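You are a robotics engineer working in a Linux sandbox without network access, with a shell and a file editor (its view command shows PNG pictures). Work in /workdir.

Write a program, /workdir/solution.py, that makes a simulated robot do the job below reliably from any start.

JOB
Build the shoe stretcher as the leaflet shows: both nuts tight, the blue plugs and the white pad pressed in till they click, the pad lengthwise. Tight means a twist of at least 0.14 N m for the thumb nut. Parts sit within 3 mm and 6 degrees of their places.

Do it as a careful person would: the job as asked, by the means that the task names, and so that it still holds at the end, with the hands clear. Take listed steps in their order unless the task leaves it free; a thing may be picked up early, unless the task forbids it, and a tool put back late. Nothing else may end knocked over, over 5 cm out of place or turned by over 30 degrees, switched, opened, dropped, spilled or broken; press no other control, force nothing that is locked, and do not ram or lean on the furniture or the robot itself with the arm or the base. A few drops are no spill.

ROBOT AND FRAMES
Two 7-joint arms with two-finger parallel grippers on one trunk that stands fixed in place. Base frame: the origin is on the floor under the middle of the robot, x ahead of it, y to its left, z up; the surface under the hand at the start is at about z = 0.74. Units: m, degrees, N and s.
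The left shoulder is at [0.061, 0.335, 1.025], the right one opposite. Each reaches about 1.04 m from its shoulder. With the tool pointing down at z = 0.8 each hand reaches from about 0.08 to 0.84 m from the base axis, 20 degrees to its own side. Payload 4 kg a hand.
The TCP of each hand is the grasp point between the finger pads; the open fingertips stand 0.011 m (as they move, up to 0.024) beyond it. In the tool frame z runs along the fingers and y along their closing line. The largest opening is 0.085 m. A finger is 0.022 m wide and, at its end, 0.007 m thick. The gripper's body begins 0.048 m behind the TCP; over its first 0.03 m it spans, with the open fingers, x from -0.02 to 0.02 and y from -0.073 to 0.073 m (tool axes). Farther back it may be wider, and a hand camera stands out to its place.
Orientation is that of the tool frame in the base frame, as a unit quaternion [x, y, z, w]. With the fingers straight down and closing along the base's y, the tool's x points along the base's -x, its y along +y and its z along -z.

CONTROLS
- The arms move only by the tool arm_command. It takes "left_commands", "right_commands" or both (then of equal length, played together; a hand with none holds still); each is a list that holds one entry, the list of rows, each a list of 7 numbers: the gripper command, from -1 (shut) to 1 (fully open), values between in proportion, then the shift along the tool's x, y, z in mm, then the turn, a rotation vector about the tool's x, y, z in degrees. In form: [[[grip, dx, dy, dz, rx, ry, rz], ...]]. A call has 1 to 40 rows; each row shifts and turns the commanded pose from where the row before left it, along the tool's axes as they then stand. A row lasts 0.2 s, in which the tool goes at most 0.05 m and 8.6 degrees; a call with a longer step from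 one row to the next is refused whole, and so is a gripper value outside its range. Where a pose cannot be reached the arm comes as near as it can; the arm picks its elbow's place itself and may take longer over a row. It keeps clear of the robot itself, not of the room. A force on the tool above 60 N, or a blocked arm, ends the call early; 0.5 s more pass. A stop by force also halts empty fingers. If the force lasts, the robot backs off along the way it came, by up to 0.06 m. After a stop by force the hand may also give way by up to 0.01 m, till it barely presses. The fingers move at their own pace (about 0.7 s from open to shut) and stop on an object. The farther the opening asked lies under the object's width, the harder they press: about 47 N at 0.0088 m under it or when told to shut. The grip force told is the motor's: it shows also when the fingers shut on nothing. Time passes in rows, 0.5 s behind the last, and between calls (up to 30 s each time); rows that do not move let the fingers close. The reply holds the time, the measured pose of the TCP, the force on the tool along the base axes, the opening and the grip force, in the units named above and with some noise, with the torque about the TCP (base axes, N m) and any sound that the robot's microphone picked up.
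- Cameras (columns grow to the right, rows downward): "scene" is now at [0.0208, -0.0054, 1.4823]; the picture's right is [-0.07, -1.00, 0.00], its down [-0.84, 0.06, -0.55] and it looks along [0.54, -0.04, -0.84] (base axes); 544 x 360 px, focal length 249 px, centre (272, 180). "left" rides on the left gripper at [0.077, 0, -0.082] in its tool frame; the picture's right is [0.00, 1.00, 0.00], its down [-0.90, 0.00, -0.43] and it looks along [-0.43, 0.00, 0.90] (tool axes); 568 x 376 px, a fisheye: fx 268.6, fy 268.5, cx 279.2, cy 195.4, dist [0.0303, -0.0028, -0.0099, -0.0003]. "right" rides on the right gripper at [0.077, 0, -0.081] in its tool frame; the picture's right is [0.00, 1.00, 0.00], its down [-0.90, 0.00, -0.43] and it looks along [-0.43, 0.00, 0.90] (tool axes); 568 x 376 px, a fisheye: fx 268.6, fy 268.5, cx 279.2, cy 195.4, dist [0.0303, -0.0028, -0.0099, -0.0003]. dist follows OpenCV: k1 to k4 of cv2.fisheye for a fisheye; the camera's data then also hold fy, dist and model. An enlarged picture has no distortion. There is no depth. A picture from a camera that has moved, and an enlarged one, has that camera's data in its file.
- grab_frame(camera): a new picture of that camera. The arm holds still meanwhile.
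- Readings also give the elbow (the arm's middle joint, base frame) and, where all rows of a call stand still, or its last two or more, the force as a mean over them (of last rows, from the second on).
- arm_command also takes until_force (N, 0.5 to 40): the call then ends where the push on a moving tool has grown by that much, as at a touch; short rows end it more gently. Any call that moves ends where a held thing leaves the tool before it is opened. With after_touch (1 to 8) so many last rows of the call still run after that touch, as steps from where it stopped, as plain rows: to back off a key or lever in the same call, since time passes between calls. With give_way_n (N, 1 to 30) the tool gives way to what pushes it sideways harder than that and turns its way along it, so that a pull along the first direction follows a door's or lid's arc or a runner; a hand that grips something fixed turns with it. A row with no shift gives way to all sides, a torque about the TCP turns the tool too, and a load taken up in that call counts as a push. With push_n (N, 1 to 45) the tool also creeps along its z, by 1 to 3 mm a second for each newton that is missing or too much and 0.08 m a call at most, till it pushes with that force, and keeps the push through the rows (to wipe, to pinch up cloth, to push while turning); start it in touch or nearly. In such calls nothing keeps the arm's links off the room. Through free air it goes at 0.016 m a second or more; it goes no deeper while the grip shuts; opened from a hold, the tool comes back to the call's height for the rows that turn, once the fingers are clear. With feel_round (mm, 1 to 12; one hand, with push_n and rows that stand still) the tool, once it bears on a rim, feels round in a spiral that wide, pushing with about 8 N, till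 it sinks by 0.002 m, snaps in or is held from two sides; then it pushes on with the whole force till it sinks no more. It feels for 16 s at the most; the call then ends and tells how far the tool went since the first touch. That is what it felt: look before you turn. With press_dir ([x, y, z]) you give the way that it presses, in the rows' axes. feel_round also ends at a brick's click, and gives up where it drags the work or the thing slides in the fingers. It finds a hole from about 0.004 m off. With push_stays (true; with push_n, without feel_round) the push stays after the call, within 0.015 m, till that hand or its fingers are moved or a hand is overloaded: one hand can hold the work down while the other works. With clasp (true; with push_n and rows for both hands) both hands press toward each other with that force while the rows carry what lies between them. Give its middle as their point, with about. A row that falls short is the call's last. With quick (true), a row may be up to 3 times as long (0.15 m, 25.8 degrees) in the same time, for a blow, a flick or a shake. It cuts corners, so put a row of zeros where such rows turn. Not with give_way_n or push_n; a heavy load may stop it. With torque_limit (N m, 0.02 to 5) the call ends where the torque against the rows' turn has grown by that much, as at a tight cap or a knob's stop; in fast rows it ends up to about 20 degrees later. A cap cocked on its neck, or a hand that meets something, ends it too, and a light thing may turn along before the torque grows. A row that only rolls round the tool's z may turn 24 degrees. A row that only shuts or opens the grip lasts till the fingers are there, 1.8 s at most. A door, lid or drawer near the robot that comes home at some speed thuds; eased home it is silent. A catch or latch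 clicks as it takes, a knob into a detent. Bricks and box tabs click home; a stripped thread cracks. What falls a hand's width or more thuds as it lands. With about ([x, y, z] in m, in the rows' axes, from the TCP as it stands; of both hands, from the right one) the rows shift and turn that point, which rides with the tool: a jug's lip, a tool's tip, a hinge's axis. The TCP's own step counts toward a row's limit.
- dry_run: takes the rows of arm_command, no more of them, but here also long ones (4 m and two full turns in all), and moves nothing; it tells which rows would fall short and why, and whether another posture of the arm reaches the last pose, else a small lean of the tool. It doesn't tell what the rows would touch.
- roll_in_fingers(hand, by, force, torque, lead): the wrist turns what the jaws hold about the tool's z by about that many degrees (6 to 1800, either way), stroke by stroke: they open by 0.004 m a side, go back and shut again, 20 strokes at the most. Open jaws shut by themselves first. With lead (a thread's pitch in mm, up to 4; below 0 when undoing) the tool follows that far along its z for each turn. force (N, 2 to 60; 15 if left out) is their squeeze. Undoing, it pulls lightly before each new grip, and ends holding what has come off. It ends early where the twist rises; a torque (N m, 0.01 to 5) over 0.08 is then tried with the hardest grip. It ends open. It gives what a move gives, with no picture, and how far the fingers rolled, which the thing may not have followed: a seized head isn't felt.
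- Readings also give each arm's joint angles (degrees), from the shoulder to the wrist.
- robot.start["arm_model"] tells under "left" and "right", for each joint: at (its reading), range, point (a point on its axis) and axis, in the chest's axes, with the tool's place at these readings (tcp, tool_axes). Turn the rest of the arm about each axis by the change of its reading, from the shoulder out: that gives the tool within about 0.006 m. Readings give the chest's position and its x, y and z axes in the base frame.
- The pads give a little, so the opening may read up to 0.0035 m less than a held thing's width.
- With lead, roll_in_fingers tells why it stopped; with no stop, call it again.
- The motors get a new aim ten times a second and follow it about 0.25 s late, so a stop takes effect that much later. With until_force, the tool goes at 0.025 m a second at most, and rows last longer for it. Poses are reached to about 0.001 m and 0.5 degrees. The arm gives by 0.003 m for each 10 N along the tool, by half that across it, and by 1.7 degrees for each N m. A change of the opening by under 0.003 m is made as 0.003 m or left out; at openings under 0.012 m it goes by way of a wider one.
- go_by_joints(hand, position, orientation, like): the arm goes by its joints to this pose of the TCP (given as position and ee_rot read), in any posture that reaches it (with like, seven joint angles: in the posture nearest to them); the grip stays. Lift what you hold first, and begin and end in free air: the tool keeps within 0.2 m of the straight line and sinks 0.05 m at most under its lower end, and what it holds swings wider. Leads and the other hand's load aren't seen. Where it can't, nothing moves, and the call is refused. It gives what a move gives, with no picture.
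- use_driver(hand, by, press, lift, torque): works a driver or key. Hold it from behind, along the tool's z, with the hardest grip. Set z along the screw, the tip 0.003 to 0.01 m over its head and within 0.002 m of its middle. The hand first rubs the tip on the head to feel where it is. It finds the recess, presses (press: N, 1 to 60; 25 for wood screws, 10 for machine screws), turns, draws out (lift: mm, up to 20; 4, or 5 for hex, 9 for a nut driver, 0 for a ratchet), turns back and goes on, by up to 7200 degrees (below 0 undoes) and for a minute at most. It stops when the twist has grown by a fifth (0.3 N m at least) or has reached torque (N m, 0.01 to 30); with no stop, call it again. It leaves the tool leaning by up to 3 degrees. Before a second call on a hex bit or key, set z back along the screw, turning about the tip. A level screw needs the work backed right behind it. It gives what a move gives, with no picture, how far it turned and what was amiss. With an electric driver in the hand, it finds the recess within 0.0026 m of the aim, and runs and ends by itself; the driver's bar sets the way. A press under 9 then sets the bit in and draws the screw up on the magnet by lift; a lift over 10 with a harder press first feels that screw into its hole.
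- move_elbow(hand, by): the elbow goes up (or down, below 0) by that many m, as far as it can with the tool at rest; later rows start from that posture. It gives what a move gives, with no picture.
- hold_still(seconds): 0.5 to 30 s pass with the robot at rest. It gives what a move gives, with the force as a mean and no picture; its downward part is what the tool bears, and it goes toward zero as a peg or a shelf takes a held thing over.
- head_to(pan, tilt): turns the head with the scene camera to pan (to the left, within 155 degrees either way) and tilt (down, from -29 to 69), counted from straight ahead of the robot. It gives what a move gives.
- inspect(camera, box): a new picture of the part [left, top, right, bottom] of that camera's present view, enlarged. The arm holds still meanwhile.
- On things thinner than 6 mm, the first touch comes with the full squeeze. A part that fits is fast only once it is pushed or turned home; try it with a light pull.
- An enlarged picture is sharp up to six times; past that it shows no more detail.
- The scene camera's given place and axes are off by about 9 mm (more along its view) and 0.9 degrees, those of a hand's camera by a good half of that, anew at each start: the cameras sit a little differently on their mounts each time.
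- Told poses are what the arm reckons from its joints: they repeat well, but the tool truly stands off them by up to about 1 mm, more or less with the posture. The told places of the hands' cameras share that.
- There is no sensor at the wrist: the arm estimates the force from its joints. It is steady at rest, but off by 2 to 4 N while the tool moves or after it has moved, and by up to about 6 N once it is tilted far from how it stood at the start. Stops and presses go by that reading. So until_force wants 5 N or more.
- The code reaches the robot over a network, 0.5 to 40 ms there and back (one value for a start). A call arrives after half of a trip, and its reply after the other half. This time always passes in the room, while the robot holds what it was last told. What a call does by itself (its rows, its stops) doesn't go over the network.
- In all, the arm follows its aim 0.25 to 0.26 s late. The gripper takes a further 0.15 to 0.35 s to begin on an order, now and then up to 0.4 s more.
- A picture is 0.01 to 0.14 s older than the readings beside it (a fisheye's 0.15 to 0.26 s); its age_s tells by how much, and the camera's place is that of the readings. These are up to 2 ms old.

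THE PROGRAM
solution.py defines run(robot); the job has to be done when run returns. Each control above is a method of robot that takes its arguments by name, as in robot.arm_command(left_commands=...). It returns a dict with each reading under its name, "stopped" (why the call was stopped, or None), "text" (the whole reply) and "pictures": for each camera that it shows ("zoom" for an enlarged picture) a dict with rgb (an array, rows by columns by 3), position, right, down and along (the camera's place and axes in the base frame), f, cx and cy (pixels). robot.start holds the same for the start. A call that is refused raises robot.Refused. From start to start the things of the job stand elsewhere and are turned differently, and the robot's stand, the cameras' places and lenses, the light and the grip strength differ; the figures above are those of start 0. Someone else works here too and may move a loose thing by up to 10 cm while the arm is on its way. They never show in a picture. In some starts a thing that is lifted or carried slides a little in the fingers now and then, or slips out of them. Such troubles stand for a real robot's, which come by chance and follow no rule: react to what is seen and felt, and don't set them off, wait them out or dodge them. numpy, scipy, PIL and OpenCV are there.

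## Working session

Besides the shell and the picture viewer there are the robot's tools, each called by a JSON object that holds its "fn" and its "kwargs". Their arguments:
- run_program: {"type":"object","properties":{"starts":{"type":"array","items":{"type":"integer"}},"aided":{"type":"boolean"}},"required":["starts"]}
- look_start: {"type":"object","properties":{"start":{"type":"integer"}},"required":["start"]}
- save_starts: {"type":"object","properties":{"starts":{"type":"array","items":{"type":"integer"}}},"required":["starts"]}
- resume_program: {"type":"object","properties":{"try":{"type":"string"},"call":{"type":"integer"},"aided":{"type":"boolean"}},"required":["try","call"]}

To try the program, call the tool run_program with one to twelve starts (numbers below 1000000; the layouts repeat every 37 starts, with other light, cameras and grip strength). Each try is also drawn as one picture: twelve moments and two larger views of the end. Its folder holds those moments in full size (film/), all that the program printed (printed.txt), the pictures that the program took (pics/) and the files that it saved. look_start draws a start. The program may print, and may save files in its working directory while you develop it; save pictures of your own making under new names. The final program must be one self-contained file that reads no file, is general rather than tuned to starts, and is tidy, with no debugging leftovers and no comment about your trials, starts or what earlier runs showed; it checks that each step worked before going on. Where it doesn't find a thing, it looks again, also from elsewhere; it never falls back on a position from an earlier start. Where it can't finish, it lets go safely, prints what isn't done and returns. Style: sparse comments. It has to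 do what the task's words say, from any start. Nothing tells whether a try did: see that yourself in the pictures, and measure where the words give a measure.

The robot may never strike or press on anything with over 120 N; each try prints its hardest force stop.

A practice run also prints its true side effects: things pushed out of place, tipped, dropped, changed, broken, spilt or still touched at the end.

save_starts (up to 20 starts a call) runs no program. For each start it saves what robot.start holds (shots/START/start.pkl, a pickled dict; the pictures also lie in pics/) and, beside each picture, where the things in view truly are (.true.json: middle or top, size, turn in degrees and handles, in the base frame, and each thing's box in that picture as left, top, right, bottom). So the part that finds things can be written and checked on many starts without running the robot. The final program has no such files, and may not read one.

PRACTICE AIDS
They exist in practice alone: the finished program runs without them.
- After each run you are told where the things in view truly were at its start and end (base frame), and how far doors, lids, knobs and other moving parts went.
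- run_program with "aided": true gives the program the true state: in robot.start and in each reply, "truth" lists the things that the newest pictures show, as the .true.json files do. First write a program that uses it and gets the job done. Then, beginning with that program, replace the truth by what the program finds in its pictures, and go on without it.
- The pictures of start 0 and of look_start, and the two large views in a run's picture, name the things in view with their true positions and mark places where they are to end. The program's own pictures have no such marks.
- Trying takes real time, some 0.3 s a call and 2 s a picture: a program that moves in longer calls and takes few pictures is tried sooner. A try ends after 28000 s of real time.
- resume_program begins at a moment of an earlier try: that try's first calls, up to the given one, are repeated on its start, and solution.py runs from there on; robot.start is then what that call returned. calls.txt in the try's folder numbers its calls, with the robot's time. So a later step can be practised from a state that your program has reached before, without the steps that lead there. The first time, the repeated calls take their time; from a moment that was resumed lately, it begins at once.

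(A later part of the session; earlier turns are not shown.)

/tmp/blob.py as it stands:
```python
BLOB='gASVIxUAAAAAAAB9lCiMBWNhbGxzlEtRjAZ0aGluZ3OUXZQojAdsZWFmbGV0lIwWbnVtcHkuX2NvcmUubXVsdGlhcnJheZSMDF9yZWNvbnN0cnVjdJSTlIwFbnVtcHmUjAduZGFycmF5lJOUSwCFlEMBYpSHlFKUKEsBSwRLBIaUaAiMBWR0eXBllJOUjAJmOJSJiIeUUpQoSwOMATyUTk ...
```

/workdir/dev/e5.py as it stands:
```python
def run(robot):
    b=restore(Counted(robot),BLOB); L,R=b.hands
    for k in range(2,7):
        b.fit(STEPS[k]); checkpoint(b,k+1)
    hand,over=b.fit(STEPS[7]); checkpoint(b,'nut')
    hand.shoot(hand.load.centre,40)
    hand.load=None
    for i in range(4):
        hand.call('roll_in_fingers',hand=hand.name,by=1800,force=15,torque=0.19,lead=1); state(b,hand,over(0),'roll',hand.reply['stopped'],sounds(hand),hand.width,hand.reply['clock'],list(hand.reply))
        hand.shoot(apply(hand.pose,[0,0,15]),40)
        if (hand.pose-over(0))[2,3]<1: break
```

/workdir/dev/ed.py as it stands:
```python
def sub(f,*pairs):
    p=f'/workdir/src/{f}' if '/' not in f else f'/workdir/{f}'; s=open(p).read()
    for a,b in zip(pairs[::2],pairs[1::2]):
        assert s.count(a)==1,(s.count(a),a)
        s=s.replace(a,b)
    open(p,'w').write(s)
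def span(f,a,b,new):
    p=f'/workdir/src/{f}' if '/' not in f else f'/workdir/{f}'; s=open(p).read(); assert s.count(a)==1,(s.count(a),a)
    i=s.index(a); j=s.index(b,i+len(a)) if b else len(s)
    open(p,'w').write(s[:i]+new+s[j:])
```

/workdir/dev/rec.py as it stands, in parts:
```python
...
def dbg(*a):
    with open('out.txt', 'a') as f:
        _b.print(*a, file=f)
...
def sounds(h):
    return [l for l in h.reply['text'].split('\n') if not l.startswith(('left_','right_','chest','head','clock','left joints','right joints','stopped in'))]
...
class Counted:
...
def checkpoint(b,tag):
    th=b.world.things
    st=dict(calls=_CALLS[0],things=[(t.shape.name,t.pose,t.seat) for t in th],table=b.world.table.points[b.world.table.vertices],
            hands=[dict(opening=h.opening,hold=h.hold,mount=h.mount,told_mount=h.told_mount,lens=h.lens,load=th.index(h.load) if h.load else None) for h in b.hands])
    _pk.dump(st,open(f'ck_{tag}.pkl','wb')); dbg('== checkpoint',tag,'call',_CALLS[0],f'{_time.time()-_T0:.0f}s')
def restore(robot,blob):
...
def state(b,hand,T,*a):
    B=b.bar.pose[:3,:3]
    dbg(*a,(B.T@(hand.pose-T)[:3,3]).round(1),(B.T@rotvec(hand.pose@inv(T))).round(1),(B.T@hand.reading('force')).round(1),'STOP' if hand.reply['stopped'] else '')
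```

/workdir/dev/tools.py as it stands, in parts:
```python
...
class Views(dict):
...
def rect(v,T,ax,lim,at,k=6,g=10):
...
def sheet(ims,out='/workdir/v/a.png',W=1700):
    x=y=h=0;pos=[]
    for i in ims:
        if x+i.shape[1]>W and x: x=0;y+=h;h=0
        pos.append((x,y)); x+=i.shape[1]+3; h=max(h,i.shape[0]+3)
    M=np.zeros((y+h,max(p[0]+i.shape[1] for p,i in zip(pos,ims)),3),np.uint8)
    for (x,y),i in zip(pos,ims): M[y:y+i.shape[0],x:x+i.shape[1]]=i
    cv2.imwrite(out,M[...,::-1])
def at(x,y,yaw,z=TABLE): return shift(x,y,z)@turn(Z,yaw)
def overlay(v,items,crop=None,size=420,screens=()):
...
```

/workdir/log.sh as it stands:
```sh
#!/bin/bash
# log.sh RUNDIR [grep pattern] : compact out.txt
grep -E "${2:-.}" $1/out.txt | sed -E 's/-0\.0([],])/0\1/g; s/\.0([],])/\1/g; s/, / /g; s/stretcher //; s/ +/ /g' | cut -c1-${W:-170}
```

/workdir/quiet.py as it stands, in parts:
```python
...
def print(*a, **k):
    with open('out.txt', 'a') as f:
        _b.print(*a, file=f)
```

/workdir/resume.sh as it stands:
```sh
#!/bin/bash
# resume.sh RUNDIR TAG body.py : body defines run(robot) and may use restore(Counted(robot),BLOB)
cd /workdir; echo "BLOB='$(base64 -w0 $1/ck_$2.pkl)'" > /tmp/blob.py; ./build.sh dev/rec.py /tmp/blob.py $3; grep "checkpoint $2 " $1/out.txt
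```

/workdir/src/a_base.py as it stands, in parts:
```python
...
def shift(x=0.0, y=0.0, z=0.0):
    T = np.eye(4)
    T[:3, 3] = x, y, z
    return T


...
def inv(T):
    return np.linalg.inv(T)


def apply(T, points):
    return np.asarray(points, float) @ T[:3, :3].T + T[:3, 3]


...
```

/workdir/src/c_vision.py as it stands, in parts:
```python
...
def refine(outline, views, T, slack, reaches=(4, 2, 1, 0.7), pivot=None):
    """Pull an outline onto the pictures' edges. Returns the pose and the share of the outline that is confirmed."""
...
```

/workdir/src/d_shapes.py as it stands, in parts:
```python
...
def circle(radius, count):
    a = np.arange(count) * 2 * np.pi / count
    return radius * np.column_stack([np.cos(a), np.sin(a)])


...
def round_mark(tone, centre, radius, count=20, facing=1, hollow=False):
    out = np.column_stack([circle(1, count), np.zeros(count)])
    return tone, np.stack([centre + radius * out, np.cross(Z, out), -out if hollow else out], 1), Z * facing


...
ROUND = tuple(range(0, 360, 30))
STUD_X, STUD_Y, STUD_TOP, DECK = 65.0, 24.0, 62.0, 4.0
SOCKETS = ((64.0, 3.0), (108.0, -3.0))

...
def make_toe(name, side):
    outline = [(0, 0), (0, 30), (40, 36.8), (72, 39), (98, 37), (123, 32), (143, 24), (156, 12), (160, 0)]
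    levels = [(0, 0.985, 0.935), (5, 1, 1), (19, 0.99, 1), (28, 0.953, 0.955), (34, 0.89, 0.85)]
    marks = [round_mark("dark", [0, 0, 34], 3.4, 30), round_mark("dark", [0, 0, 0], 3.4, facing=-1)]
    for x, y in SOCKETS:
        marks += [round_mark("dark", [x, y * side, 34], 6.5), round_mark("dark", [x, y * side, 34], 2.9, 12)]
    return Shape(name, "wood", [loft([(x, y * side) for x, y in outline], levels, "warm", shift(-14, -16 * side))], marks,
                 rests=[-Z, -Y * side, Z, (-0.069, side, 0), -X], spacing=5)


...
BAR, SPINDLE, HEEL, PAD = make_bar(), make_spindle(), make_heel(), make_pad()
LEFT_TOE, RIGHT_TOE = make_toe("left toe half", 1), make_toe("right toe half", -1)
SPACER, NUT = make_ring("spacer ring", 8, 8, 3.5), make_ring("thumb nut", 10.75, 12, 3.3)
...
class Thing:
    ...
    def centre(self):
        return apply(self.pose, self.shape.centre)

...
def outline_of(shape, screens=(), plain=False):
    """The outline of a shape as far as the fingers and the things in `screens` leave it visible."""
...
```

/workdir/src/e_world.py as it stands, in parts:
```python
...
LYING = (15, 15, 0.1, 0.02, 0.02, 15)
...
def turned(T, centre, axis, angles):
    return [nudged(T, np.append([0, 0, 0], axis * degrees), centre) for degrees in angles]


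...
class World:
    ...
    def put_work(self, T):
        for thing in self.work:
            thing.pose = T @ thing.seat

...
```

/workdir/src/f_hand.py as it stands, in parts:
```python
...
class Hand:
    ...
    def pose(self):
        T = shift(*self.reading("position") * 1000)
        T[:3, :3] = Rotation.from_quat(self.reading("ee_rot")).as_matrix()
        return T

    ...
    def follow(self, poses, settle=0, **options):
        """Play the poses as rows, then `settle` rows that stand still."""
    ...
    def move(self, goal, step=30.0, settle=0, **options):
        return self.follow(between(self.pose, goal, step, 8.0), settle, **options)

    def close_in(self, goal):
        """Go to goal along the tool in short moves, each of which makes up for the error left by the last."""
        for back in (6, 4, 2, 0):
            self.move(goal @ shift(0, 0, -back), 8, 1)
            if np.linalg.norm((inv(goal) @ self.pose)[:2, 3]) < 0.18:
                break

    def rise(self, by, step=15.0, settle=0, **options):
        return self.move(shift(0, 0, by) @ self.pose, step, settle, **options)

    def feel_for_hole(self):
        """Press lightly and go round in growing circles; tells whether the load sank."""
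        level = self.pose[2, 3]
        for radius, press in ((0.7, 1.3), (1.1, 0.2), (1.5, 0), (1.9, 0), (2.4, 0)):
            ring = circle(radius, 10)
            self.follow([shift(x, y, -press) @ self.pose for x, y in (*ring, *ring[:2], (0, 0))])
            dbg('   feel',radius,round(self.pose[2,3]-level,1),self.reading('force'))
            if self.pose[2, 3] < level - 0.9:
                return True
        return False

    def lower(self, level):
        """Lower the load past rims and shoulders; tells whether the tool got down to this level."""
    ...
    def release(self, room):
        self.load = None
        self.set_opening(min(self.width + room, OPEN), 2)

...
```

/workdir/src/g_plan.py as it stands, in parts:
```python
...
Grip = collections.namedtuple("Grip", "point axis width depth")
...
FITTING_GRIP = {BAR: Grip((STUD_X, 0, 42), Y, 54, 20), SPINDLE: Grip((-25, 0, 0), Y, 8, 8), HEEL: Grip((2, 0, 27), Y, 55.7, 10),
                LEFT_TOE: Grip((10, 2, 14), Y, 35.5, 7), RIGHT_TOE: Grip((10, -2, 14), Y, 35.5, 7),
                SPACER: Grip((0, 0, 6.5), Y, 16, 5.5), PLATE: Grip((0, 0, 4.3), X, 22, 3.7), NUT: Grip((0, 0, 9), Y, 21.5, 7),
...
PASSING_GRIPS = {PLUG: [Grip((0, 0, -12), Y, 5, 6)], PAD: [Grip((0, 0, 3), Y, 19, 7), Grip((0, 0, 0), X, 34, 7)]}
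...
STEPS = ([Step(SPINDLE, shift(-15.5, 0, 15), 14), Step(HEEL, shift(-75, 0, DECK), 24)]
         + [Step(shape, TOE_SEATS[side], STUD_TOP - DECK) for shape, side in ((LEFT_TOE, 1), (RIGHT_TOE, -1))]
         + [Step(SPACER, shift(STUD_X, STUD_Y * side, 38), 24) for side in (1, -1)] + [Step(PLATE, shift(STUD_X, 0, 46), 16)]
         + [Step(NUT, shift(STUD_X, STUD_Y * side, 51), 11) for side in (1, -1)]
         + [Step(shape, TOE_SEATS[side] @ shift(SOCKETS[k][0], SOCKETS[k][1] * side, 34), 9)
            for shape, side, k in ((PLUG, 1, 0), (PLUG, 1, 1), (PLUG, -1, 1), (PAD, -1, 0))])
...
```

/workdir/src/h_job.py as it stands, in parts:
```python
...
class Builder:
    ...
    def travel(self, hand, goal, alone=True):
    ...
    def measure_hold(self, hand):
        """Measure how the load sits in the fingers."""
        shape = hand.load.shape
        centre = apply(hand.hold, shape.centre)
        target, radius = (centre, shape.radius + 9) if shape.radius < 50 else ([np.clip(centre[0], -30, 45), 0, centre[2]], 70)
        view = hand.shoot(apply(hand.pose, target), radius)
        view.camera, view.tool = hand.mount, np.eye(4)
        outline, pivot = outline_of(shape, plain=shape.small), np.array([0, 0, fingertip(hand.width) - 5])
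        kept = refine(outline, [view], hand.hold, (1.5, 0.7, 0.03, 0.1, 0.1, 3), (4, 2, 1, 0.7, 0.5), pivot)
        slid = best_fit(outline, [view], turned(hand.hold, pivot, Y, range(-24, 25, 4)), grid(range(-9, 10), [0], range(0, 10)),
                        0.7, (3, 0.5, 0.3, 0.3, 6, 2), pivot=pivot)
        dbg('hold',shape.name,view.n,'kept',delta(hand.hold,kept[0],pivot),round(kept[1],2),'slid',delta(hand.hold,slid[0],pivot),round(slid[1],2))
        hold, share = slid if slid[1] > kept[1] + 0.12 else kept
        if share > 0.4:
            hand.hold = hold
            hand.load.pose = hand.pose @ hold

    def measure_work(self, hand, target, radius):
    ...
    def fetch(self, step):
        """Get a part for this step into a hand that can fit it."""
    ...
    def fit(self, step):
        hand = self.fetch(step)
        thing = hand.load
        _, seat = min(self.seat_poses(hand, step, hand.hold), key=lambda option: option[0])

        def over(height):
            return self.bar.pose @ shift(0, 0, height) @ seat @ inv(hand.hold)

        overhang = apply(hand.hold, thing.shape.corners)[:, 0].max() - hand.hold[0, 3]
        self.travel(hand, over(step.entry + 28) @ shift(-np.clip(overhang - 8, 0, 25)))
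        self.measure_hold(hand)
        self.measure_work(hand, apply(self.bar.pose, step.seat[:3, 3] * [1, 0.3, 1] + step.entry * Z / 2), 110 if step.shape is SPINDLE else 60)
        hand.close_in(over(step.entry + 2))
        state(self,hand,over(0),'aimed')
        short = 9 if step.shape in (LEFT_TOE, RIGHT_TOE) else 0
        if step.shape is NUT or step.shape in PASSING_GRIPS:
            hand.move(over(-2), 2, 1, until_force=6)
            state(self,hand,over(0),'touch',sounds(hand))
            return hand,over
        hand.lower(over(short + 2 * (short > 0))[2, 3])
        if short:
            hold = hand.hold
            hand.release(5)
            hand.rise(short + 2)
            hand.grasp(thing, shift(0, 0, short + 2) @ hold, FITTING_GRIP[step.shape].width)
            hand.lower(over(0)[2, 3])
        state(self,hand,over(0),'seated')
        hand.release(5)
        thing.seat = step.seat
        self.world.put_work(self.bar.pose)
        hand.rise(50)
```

{"fn": "resume_program", "kwargs": {"try": "013_start0", "call": 81}}

```text
start 0: the program crashed; ended at 356 s after 93 calls; force stops 0; side effects: st right is still touched; st bush1 is still touched; picture: runs/022_start0/film.png
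truly, at the start (base frame, m): stretcher bar middle [0.427, 0.01, 0.771], turned -33.0 degrees; stretcher spindle middle [0.616, 0.0, 0.76], turned -90.0 degrees; left toe half middle [0.661, -0.275, 0.757], turned -86.0 degrees; right toe half middle [0.499, -0.352, 0.757], turned -93.0 degrees; heel block middle [0.822, 0.349, 0.763], turned 174.0 degrees; link plate middle [0.769, 0.158, 0.742], turned 4.0 degrees; spacer ring middle [0.72, 0.289, 0.744], turned -63.0 degrees; spacer ring middle [0.406, 0.332, 0.744], turned -111.0 degrees; thumb nut middle [0.402, 0.406, 0.746], turned 115.0 degrees; thumb nut middle [0.56, 0.142, 0.746], turned 176.0 degrees; pressure plug middle [0.777, -0.454, 0.748], turned -48.0 degrees; pressure plug middle [0.572, -0.223, 0.748], turned -42.0 degrees; pressure plug middle [0.565, -0.364, 0.748], turned -120.0 degrees; instep pad middle [0.761, -0.145, 0.752], turned -87.0 degrees
truly, at the end (base frame, m): stretcher bar middle [0.425, 0.065, 0.771], turned -68.0 degrees; stretcher spindle middle [0.42, 0.078, 0.755], turned -68.0 degrees; left toe half middle [0.499, -0.046, 0.761], turned -68.0 degrees; right toe half middle [0.445, -0.068, 0.782], turned -65.0 degrees; heel block middle [0.396, 0.136, 0.767], turned -68.0 degrees; link plate middle [0.769, 0.158, 0.742], turned 4.0 degrees; spacer ring middle [0.471, 0.014, 0.782], turned -161.0 degrees; spacer ring middle [0.424, 0.004, 0.835], turned 121.0 degrees; thumb nut middle [0.402, 0.406, 0.746], turned 115.0 degrees; thumb nut middle [0.56, 0.142, 0.746], turned 176.0 degrees; pressure plug middle [0.777, -0.454, 0.748], turned -48.0 degrees; pressure plug middle [0.572, -0.223, 0.748], turned -42.0 degrees; pressure plug middle [0.565, -0.364, 0.748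], turned -120.0 degrees; instep pad middle [0.761, -0.145, 0.752], turned -87.0 degrees
Traceback (most recent call last):
  File "solution.py", line 1460, in run
    b.fit(STEPS[k]); checkpoint(b,k+1)
    ~~~~~^^^^^^^^^^
  File "solution.py", line 1376, in fit
    self.measure_work(hand, apply(self.bar.pose, step.seat[:3, 3] * [1, 0.3, 1] + step.entry * Z / 2), 110 if step.shape is SPINDLE else 60)
    ~~~~~~~~~~~~~~~~~^^^^^^^^^^^^^^^^^^^^^^^^^^^^^^^^^^^^^^^^^^^^^^^^^^^^^^^^^^^^^^^^^^^^^^^^^^^^^^^^^^^^^^^^^^^^^^^^^^^^^^^^^^^^^^^^^^^^^^^
  File "solution.py", line 1239, in measure_work
    raise Trouble("the bar is not where it was")
<run_path>.Trouble: the bar is not where it was
```

```bash
cd /workdir && W=900 ./log.sh runs/022_start0 | grep -v "travel\|confirm\|^pick"; tail -5 runs/022_start0/printed.txt
```

```text
hold left toe half 2 kept [-1.2 0.2 0 0 0 0.8] 0.98 slid [-1.1 0.2 0 0 0.3 0.7] 0.98
work 3 [-0.2 1 0 0 0 0.4] 0.93
aimed [-0.1 -0.1 65.1] [0. 0. 0.3] [ 0.6 0.5 -0.6] 
 lowered -1.4 [ 0.1 -1.3 0.1] []
 lowered 10.3 [-0.3 -0.8 0. ] []
 feel 0.7 0.1 [-0.9 -1.2 3.5]
 feel 1.1 0.1 [-1.1 -1.1 3.3]
 feel 1.5 0.1 [ 0.5 -1.1 3.3]
 feel 1.9 0.1 [-0.3 -0.7 3.1]
 feel 2.4 0.2 [ 0.1 -1.2 3.1]
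seated [-0.3 0.6 10.5] [ 0.4 -0.1 0.5] [ 1.2 -0.3 3.1] 
== checkpoint 3 call 105 49s
hold right toe half 5 kept [-0.4 0 0 0 0 -0.7] 0.94 slid [-0.5 -0.1 0.7 0.1 1 -0.6] 0.94
work 6 [0.3 1.9 0 0 0 -0.5] 0.79
aimed [ 0.1 0.1 66.2] [ 0.3 -0.1 0.1] [0.5 0. 0.1] 
 lowered 47.1 [ 1.8 -0.6 -1.6] []
 feel 0.7 -0.9 [-0.6 0.6 -0.5]
 feel 1.1 -1.4 [-0.7 -0.5 -0.5]
 lowered 44.7 [-0.5 -1.5 -0.1] []
 feel 0.7 -0.5 [ 0.1 -1. 1. ]
 feel 1.1 -0.8 [ 0.8 -1. 0.7]
 feel 1.5 -0.9 [ 0.3 -0.4 0.9]
 feel 1.9 -1.0 [ 0. -0.8 -0.4]
 lowered 42.6 [-0.5 -1.1 -0.6] []
 feel 0.7 -1.6 [ 1.9 -1.8 -0.2]
 lowered 39.5 [ 1.1 -1.4 0.5] []
 feel 0.7 0.1 [ 1.7 -2. 3.1]
 feel 1.1 0.1 [ 1.2 -1.9 3.2]
 feel 1.5 0.0 [ 0.5 -2.3 4.8]
 feel 1.9 -0.1 [ 0.7 -1.8 4.6]
 feel 2.4 -0.4 [ 1.6 -2. 2.9]
 lowered 47.3 [ 0.8 -0.1 1. ] []
 feel 0.7 0.0 [-1. 0.6 3.6]
 feel 1.1 0.0 [-0.3 0.5 5.3]
 feel 1.5 0.0 [-0.6 0.3 4.9]
 feel 1.9 -0.1 [-0.8 -0.1 5.2]
 feel 2.4 -0.1 [ 1.8 -0.2 4.4]
seated [ 0.2 0.7 47.2] [ 0.1 -0.1 -0.1] [0.8 1.6 4.4] 
== checkpoint 4 call 142 152s
hold spacer ring 8 kept [-0.5 -1 0 0 0 0] 0.96 slid [-0.4 -1 -0.1 0 -0.4 0.4] 0.96
work 9 [2.2 -0.8 0 0 0 1] 0.52
aimed [ 0.5 0.5 25.4] [ 0.1 -0.1 0.1] [0.9 0.9 1.2] 
 lowered 12.6 [1.3 0.6 1.5] []
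 feel 0.7 -0.8 [1.1 0.9 2.3]
 feel 1.1 -0.9 [0.7 0.3 1.7]
 feel 1.5 -1.1 [ 0.6 -0.6 0.5]
 lowered -0.4 [-0.2 -0.2 7.1] []
seated [ 0.1 0.2 -0.4] [-0. -0.1 0.1] [ 0.1 -0.3 7.1] 
== checkpoint 5 call 164 199s
hold spacer ring 11 kept [-0.6 0.5 0 0 0 0] 0.94 slid [-0.4 0.5 -0.2 0 0 -0.1] 0.94
work 12 [8.2 -3.3 0 0 0 -4.8] 0.34
    self.measure_work(hand, apply(self.bar.pose, step.seat[:3, 3] * [1, 0.3, 1] + step.entry * Z / 2), 110 if step.shape is SPINDLE else 60)
    ~~~~~~~~~~~~~~~~~^^^^^^^^^^^^^^^^^^^^^^^^^^^^^^^^^^^^^^^^^^^^^^^^^^^^^^^^^^^^^^^^^^^^^^^^^^^^^^^^^^^^^^^^^^^^^^^^^^^^^^^^^^^^^^^^^^^^^^^
  File "solution.py", line 1239, in measure_work
    raise Trouble("the bar is not where it was")
<run_path>.Trouble: the bar is not where it was
```

```bash
cd /workdir && ./log.sh runs/022_start0 "^pick|confirm"; cat > /tmp/a.py <<'EOF'
exec(open('/workdir/dev/tools.py').read())
d='runs/022_start0'; V=Views(d); ck=pickle.load(open(d+'/ck_4.pkl','rb'))
bar=[p for n_,p,s in ck['things'] if n_=='stretcher bar'][0]; hold=shift(0,0,-11)@ck['hands'][1]['hold']
sheet([overlay(V[5],[(RIGHT_TOE,V[5].tool@hold)],size=540),overlay(V[6],[(BAR,bar),(LEFT_TOE,bar@STEPS[2].seat)],size=540),overlay(V[9],[],size=540)])
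EOF
python3 /tmp/a.py
```

```text
confirm left toe half 1 [-1.2 0.2 0 0 0 0] 0.7
pick right left toe half [ 660.15 -274.43 757.05] lean 0.0 True 14 [0 -0.7 -1 0.2 0 0] None
confirm right toe half 4 [-1.2 0.5 0 0 0 0] 0.9
pick right right toe half [ 498.71 -351.14 757.07] lean 0.0 True 14 [0.1 0.1 0 0.1 -0.2 0] None
confirm spacer ring 7 [-0.1 1.2 0.1 0 0 0] 1.0
pick left spacer ring [719.62 288.33 744.01] lean 0.0 True 14 [0.2 -1.1 0.1 0.1 0 -0.2] None
confirm spacer ring 10 [-0.2 0.9 -0.2 0 0 0] 1.0
pick left spacer ring [404.92 331.87 744.01] lean 0.0 True 14 [-0.2 0.5 0 0.1 -0.1 0.1] None
```

View /workdir/v/a.png

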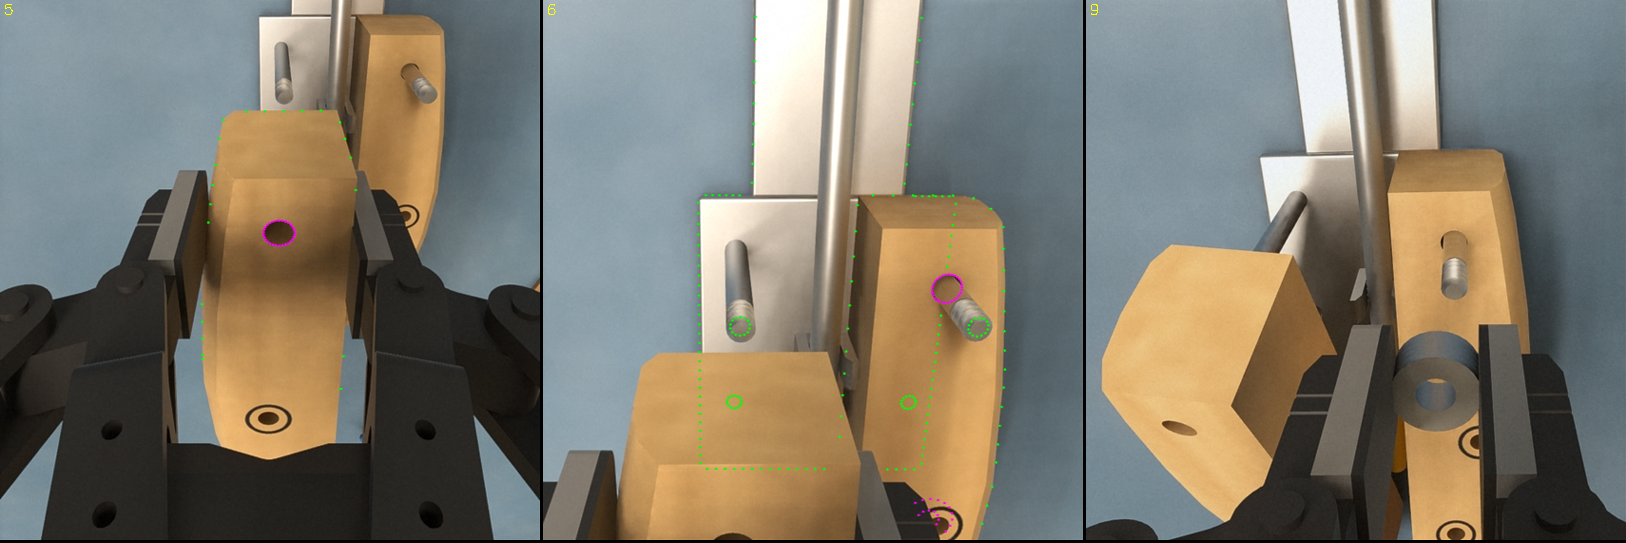

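```bash
cd /workdir
python3 - <<'EOF'
exec(open('/workdir/dev/ed.py').read())
sub('g_plan.py','LEFT_TOE: Grip((10, 2, 14), Y, 35.5, 7), RIGHT_TOE: Grip((10, -2, 14), Y, 35.5, 7),','LEFT_TOE: Grip((58, 3.5, 17), Y, 39, 3), RIGHT_TOE: Grip((58, -3.5, 17), Y, 39, 3),')
sub('f_hand.py','''    def feel_for_hole(self''','''    def spiral(self, radius, turns, depth):
        """Sink in shrinking circles, which draws a pin that has play in a hole to its middle."""
        count = 10 * turns
        left = 1 - np.arange(1, count + 1) / count
        self.follow([shift(*spot * part, depth * (part - 1)) @ self.pose for spot, part in zip(np.tile(circle(radius, 10), (turns, 1)), left)])

    def feel_for_hole(self''')
EOF
cat > dev/e6.py <<'EOF'
def run(robot):
    b=restore(Counted(robot),BLOB); step=STEPS[3]; hand=b.fetch(step); dbg(hand.width)
    over=lambda height,x=0,y=0: b.bar.pose @ shift(x, y, height) @ step.seat @ inv(hand.hold)
    b.travel(hand,over(70)@shift(-22)); checkpoint(b,'toe')
    for x,y in [(0,0),(.8,0),(-.8,0),(0,.8),(0,-.8),(.6,.6),(-.6,-.6),(0,0)]:
        hand.move(over(70)@shift(-22),settle=3)
        b.measure_hold(hand); b.measure_work(hand,apply(b.bar.pose,[65,-8,33]),60)
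        hand.close_in(over(60,x,y)); hand.move(over(53,x,y),2,1); state(b,hand,over(0),'in',x,y)
        hand.spiral(2.2,3,hand.pose[2,3]-over(48.5)[2,3]); state(b,hand,over(0),'  s1')
        hand.spiral(1.0,3,3.5); state(b,hand,over(0),'  s2')
        hand.rise(-1.5,1.5,1); state(b,hand,over(0),'  s3')
        hand.rise(24,4)
EOF
./resume.sh runs/013_start0 2 dev/e6.py
cat > /tmp/a.py <<'EOF'
exec(open('/workdir/dev/tools.py').read())
d='runs/017_start0'; V=Views(d); ck=pickle.load(open('runs/013_start0/ck_2.pkl','rb'))
toe=[p for n_,p,s in ck['things'] if n_=='left toe half'][0]
v=V[1]; T,s=refine(outline_of(LEFT_TOE),[v],toe,LYING); print(s)
ims=[rect(v,T,'xy',((-20,150),(-20,26)),34,k=9,g=10)]
d='runs/022_start0'; V=Views(d); toe=[p for n_,p,s in ck['things'] if n_=='right toe half'][0]
v=V[4]; T,s=refine(outline_of(RIGHT_TOE),[v],toe,LYING); print(s)
ims+=[rect(v,T,'xy',((-20,150),(-26,20)),34,k=9,g=10)]
sheet(ims)
EOF
python3 /tmp/a.py
```

```text
1474 solution.py
== checkpoint 2 call 81 123s
0.7142857142857143
0.896551724137931
```

{"fn": "resume_program", "kwargs": {"try": "013_start0", "call": 81}}

```text
start 0: the program ran to its end; ended at 356 s after 103 calls; force stops 0; side effects: st right is still touched; picture: runs/023_start0/film.png
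truly, at the start (base frame, m): stretcher bar middle [0.427, 0.01, 0.771], turned -33.0 degrees; stretcher spindle middle [0.616, 0.0, 0.76], turned -90.0 degrees; left toe half middle [0.661, -0.275, 0.757], turned -86.0 degrees; right toe half middle [0.499, -0.352, 0.757], turned -93.0 degrees; heel block middle [0.822, 0.349, 0.763], turned 174.0 degrees; link plate middle [0.769, 0.158, 0.742], turned 4.0 degrees; spacer ring middle [0.72, 0.289, 0.744], turned -63.0 degrees; spacer ring middle [0.406, 0.332, 0.744], turned -111.0 degrees; thumb nut middle [0.402, 0.406, 0.746], turned 115.0 degrees; thumb nut middle [0.56, 0.142, 0.746], turned 176.0 degrees; pressure plug middle [0.777, -0.454, 0.748], turned -48.0 degrees; pressure plug middle [0.572, -0.223, 0.748], turned -42.0 degrees; pressure plug middle [0.565, -0.364, 0.748], turned -120.0 degrees; instep pad middle [0.761, -0.145, 0.752], turned -87.0 degrees
truly, at the end (base frame, m): stretcher bar middle [0.417, 0.074, 0.771], turned -71.0 degrees; stretcher spindle middle [0.413, 0.087, 0.755], turned -71.0 degrees; left toe half middle [0.661, -0.275, 0.757], turned -86.0 degrees; right toe half middle [0.434, -0.059, 0.829], turned -70.0 degrees; heel block middle [0.392, 0.147, 0.767], turned -71.0 degrees; link plate middle [0.769, 0.158, 0.742], turned 4.0 degrees; spacer ring middle [0.406, 0.332, 0.744], turned -111.0 degrees; thumb nut middle [0.402, 0.406, 0.746], turned 115.0 degrees; thumb nut middle [0.56, 0.142, 0.746], turned 176.0 degrees; instep pad middle [0.761, -0.145, 0.752], turned -87.0 degrees
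```

```bash
cd /workdir && W=900 ./log.sh runs/023_start0 | grep -v "travel\|confirm\|^pick" | sed 's/right toe half//'; tail -5 runs/023_start0/printed.txt
```

```text
38.800000000000004
== checkpoint toe call 89 16s
hold  2 kept [-0.1 0.3 0 0 0 0.1] 0.96 slid [-0.6 0.3 0.7 0 -0.7 0.1] 0.96
work 3 [-0.2 1.2 0 0 0 0.4] 0.99
in 0 0 [ 0.4 -0.2 53.1] [-0.1 -0.1 -0.4] [ 0.5 0. -0.8] 
 s1 [ 0.1 -0.4 47.3] [-0.1 -0.1 -0.4] [ 1.2 -0.2 -0.2] 
 s2 [ 0.5 -0.9 44.3] [ 0. 0. -0.4] [ 0.6 1. -0.6] 
 s3 [ 0.5 -0.5 42.4] [-0.1 -0.1 -0.4] [ 0.6 0.2 -0.2] 
hold  4 kept [0 0 0 0 0 0] 0.95 slid [-0.5 0 0.7 0 -0.6 0] 0.94
work 5 [-0.6 -0.3 0 0 0 -0.2] 0.99
in 0.8 0 [ 0.8 0.5 53.1] [ 0.1 0.1 -0. ] [0.9 0.4 0.4] 
 s1 [ 1.4 0.5 47.4] [ 0.1 -0.1 -0. ] [ 1.2 -0.2 0.6] 
 s2 [ 1.9 0.5 44.2] [ 0. 0. -0.] [ 0.1 -0.8 -0.2] 
 s3 [ 1.9 0.5 42.4] [ 0. 0. -0.] [-0.1 0.1 0.4] 
hold  6 kept [0 0 0 0 0 0] 0.95 slid [0 0 0.1 -0.1 0 0] 0.95
work 7 [0.1 -0.8 0 0 0 0.1] 1.0
in -0.8 0 [ 0.1 0.8 55.8] [-0.1 0.7 -0.1] [ 0.2 -1. 5.1] 
 s1 [ 0. 0.6 46.6] [-0.2 0.3 -0.1] [ 1.1 -0.2 -0.8] 
 s2 [-0.2 0.5 43.6] [-0.1 0.2 -0.1] [ 1.4 -0.3 -0.4] 
 s3 [ 0. 0.2 42.2] [-0.1 0.4 -0.1] [-0.6 1.1 0. ] 
hold  8 kept [-0.2 0.2 0 0 0 -1.6] 0.52 slid [-0.1 -0.1 0.2 -0.1 6.1 -0.3] 0.99
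work 9 [-1.1 1.2 0 0 0 -0.3] 0.99
in 0 0.8 [-0.5 0.9 52.7] [ 0.2 -0.2 0.1] [ 1.1 -0.3 0.7] 
 s1 [ 0. 1.3 49.3] [ 0. -0. -0.2] [1. 1.2 0.6] 
 s2 [-0.3 0.9 46.1] [ 0. -0. -0.2] [ 1.6 -0. 0.4] 
 s3 [-0.5 0.8 44.7] [ 0. -0. -0.2] [ 0.8 -0.2 -0.1] 
hold  10 kept [0 0 0 0 0 0] 0.99 slid [-0.1 0 0.2 -0.1 0 0] 0.99
work 11 [0.5 0.6 0 0 0 0.2] 0.99
in 0 -0.8 [ 0.5 -0.9 53.2] [ 0. -0.1 -0. ] [ 0.6 0.6 -0.3] 
 s1 [-0.2 -1.2 48.7] [-0. -0. -0.] [ 1.8 -0.7 -0.6] 
 s2 [-0. -0.4 45.5] [-0.2 0. 0.1] [ 2.5 -0.1 -0. ] 
 s3 [-0. -1.2 43.8] [ 0. -0.1 -0. ] [ 2.4 0.6 -0.6] 
hold  12 kept [0 0 0 0 0.1 0] 0.99 slid [-0.1 0 0.2 0 0 0] 0.99
work 13 [-1.1 -0.3 0 0 0 -0.4] 0.98
in 0.6 0.6 [ 0.9 1.1 53.1] [-0.3 0. -0. ] [ 1.1 -0.9 -0.2] 
 s1 [ 0.4 0.2 48.9] [-0.3 0. -0. ] [ 0.5 -0.1 -0.6] 
 s2 [ 0.4 0.1 45.4] [-0.3 0. -0. ] [ 1.3 0.4 -0.6] 
 s3 [ 0.6 0.4 44. ] [-0.3 -0.2 -0. ] [ 1.3 0.7 -0.3] 
hold  14 kept [0 0 0 0 0.1 0] 0.99 slid [-0.1 0 0.2 0 0 0] 0.99
work 15 [0.3 -0.6 0 0 0 0.1] 0.99
in -0.6 -0.6 [-0.1 -0.5 52.5] [ 0.2 -0.2 -0.1] [ 0.3 0.1 -1.3] 
 s1 [-0.6 -0.6 48.9] [ 0.2 -0.2 -0.1] [ 1.5 -0.3 -0. ] 
 s2 [-0.5 -0.8 45.6] [ 0.2 -0.2 -0.1] [ 0.7 0.2 -1.7] 
 s3 [-0.4 -0.9 43.8] [ 0.2 -0.2 -0.1] [ 1.1 0.4 -0.9] 
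hold  16 kept [0 0 0 0 0.1 0] 0.99 slid [-0.1 0 0.1 0 0.1 0] 0.99
work 17 [-1.6 0.2 0 0 0 -0.3] 0.99
in 0 0 [-0.3 0.1 53.1] [ 0.1 -0. 0.1] [ 0.5 -0.6 -1.3] 
 s1 [-0.8 -0.1 49.2] [ 0.1 -0. 0.1] [ 2.5 0.7 -0. ] 
 s2 [-0.4 0.3 45.3] [ 0.1 -0. 0.1] [ 0.6 -0.5 -0.6] 
 s3 [-0.2 0.1 44. ] [ 0.1 -0. 0.1] [ 1.1 -0.1 0.4] 
```

View /workdir/v/a.png

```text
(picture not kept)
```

```bash
cd /workdir
cat > /tmp/a.py <<'EOF'
exec(open('/workdir/dev/tools.py').read())
sys.path.insert(0,'/workdir'); import json
ims=[]
for s in (1,2,4,5,6,7,11,13):
    V=Views(f'runs/011_start{s}'); views=[V[n] for n in (4,5,6,7,11,12,13,14)]
    tr={}
    for f in glob.glob(f'shots/{s}/pics/*.true.json'):
        for t in json.load(open(f))['things']: tr[t['name']]=t
    for sh in (LEFT_TOE,RIGHT_TOE):
        t=tr.get(sh.name)
        if not t: continue
        T=at(t['centre'][0]*1000,t['centre'][1]*1000,t['yaw'])@sh.rests[0]
        v=min(views,key=lambda v:np.linalg.norm(v.eye-apply(T,[90,0,0])))
        T,_=refine(outline_of(sh),[v],T,LYING)
        ims.append(rect(v,T,'xy',((52,120),(-15,15)),34,k=6,g=10))
sheet(ims)
EOF
python3 /tmp/a.py
```

```text
(no output)
```

View /workdir/v/a.png

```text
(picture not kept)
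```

```bash
cd /workdir && python3 - <<'EOF'
exec(open('/workdir/dev/ed.py').read())
sub('d_shapes.py','SOCKETS = ((64.0, 3.0), (108.0, -3.0))','SOCKETS = {1: ((66.0, 6.0), (104.0, -2.0)), -1: ((64.0, -3.0), (108.0, 3.0))}',
'''    for x, y in SOCKETS:
        marks += [round_mark("dark", [x, y * side, 34], 6.5), round_mark("dark", [x, y * side, 34], 2.9, 12)]''',
'''    for x, y in SOCKETS[side]:
        marks += [round_mark("dark", [x, y, 34], 6.5), round_mark("dark", [x, y, 34], 2.9, 12)]''',
'STUD_X, STUD_Y, STUD_TOP, DECK = 65.0, 24.0, 62.0, 4.0','STUD_X, STUD_Y, STUD_TOP, THREAD, DECK = 65.0, 24.0, 62.0, 11.0, 4.0')
sub('g_plan.py','shift(SOCKETS[k][0], SOCKETS[k][1] * side, 34)','shift(*SOCKETS[side][k], 34)')
sub('f_hand.py','''            ring = circle(radius, 10)
            self.follow([shift(x, y, -press) @ self.pose for x, y in (*ring, *ring[:2], (0, 0))])''',
'''            ring, T = circle(radius, 10), shift(0, 0, -press) @ self.pose
            self.follow([shift(x, y) @ T for x, y in (*ring, *ring[:2])] + turned(T, self.load.pose[:3, 3], Z * radius, (1, 1, -1, -1, 0)))''')
span('h_job.py','''        hand.close_in(over(step.entry + 2))''',None,'''        hand.close_in(over(step.entry + 2))
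        state(self,hand,over(0),'aimed')
        if step.shape is NUT or step.shape in PASSING_GRIPS:
            hand.spiral(1.4, 4, 5)
            state(self,hand,over(0),'spiral',sounds(hand))
            hand.rise(-12, 2, 1, until_force=6)
            state(self,hand,over(0),'touch',sounds(hand))
            return hand,over
        stages = [(1.5, 3, -2.5), (2.2, 3, 1.5 - THREAD), (1, 3, -2 - THREAD)][:{SPINDLE: 0, HEEL: 1}.get(step.shape, 3)]
        for radius, turns, level in stages:
            hand.spiral(radius, turns, (hand.pose - over(step.entry + level))[2, 3])
            state(self,hand,over(step.entry+level),'  spiral')
        hand.lower(over(6 if step.shape in (LEFT_TOE, RIGHT_TOE) else 0)[2, 3])
        state(self,hand,over(0),'seated')
        hand.release(5)
        thing.seat = step.seat
        self.world.put_work(self.bar.pose)
        hand.rise(50)


''')
sub('f_hand.py','''        for back in (6, 4, 2, 0):
            self.move(goal @ shift(0, 0, -back), 8, 1)
            if np.linalg.norm((inv(goal) @ self.pose)[:2, 3]) < 0.18:
                break
''','''        for back in (5, 3, 1.5, 0):
            self.move(goal @ shift(0, 0, -back), 8, 1)
''')
sub('h_job.py','''        overhang = apply(hand.hold, thing.shape.corners)[:, 0].max() - hand.hold[0, 3]
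        self.travel(hand, over(step.entry + 28) @ shift(-np.clip(overhang - 8, 0, 25)))
''','''        self.travel(hand, over(step.entry + 28) @ shift(-4 if step.shape.small else -22))
''','else ([np.clip(centre[0], -30, 45), 0, centre[2]], 70)','else ([25, 0, centre[2]], 70)')
EOF
./resume.sh runs/013_start0 2 dev/e5.py
```

```text
1469 solution.py
== checkpoint 2 call 81 123s
```

{"fn": "resume_program", "kwargs": {"try": "013_start0", "call": 81}}

```text
start 0: the program ran to its end; ended at 601 s after 129 calls; force stops 0; side effects: none; picture: runs/024_start0/film.png
truly, at the start (base frame, m): stretcher bar middle [0.427, 0.01, 0.771], turned -33.0 degrees; stretcher spindle middle [0.616, 0.0, 0.76], turned -90.0 degrees; left toe half middle [0.661, -0.275, 0.757], turned -86.0 degrees; right toe half middle [0.499, -0.352, 0.757], turned -93.0 degrees; heel block middle [0.822, 0.349, 0.763], turned 174.0 degrees; link plate middle [0.769, 0.158, 0.742], turned 4.0 degrees; spacer ring middle [0.72, 0.289, 0.744], turned -63.0 degrees; spacer ring middle [0.406, 0.332, 0.744], turned -111.0 degrees; thumb nut middle [0.402, 0.406, 0.746], turned 115.0 degrees; thumb nut middle [0.56, 0.142, 0.746], turned 176.0 degrees; pressure plug middle [0.777, -0.454, 0.748], turned -48.0 degrees; pressure plug middle [0.572, -0.223, 0.748], turned -42.0 degrees; pressure plug middle [0.565, -0.364, 0.748], turned -120.0 degrees; instep pad middle [0.761, -0.145, 0.752], turned -87.0 degrees
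truly, at the end (base frame, m): stretcher bar middle [0.42, 0.07, 0.771], turned -72.0 degrees; stretcher spindle middle [0.415, 0.083, 0.755], turned -72.0 degrees; left toe half middle [0.488, -0.046, 0.761], turned -71.0 degrees; right toe half middle [0.434, -0.063, 0.761], turned -72.0 degrees; heel block middle [0.395, 0.143, 0.767], turned -72.0 degrees; link plate middle [0.439, 0.008, 0.788], turned -71.0 degrees; spacer ring middle [0.463, 0.015, 0.782], turned -165.0 degrees; spacer ring middle [0.418, 0.0, 0.782], turned 119.0 degrees; thumb nut middle [0.402, 0.406, 0.746], turned 115.0 degrees; thumb nut middle [0.463, 0.016, 0.797], turned -114.0 degrees; pressure plug middle [0.777, -0.454, 0.748], turned -48.0 degrees; pressure plug middle [0.572, -0.223, 0.748], turned -42.0 degrees; pressure plug middle [0.565, -0.364, 0.748], turned -120.0 degrees; instep pad middle [0.761, -0.145, 0.752], turned -87.0 degrees
```

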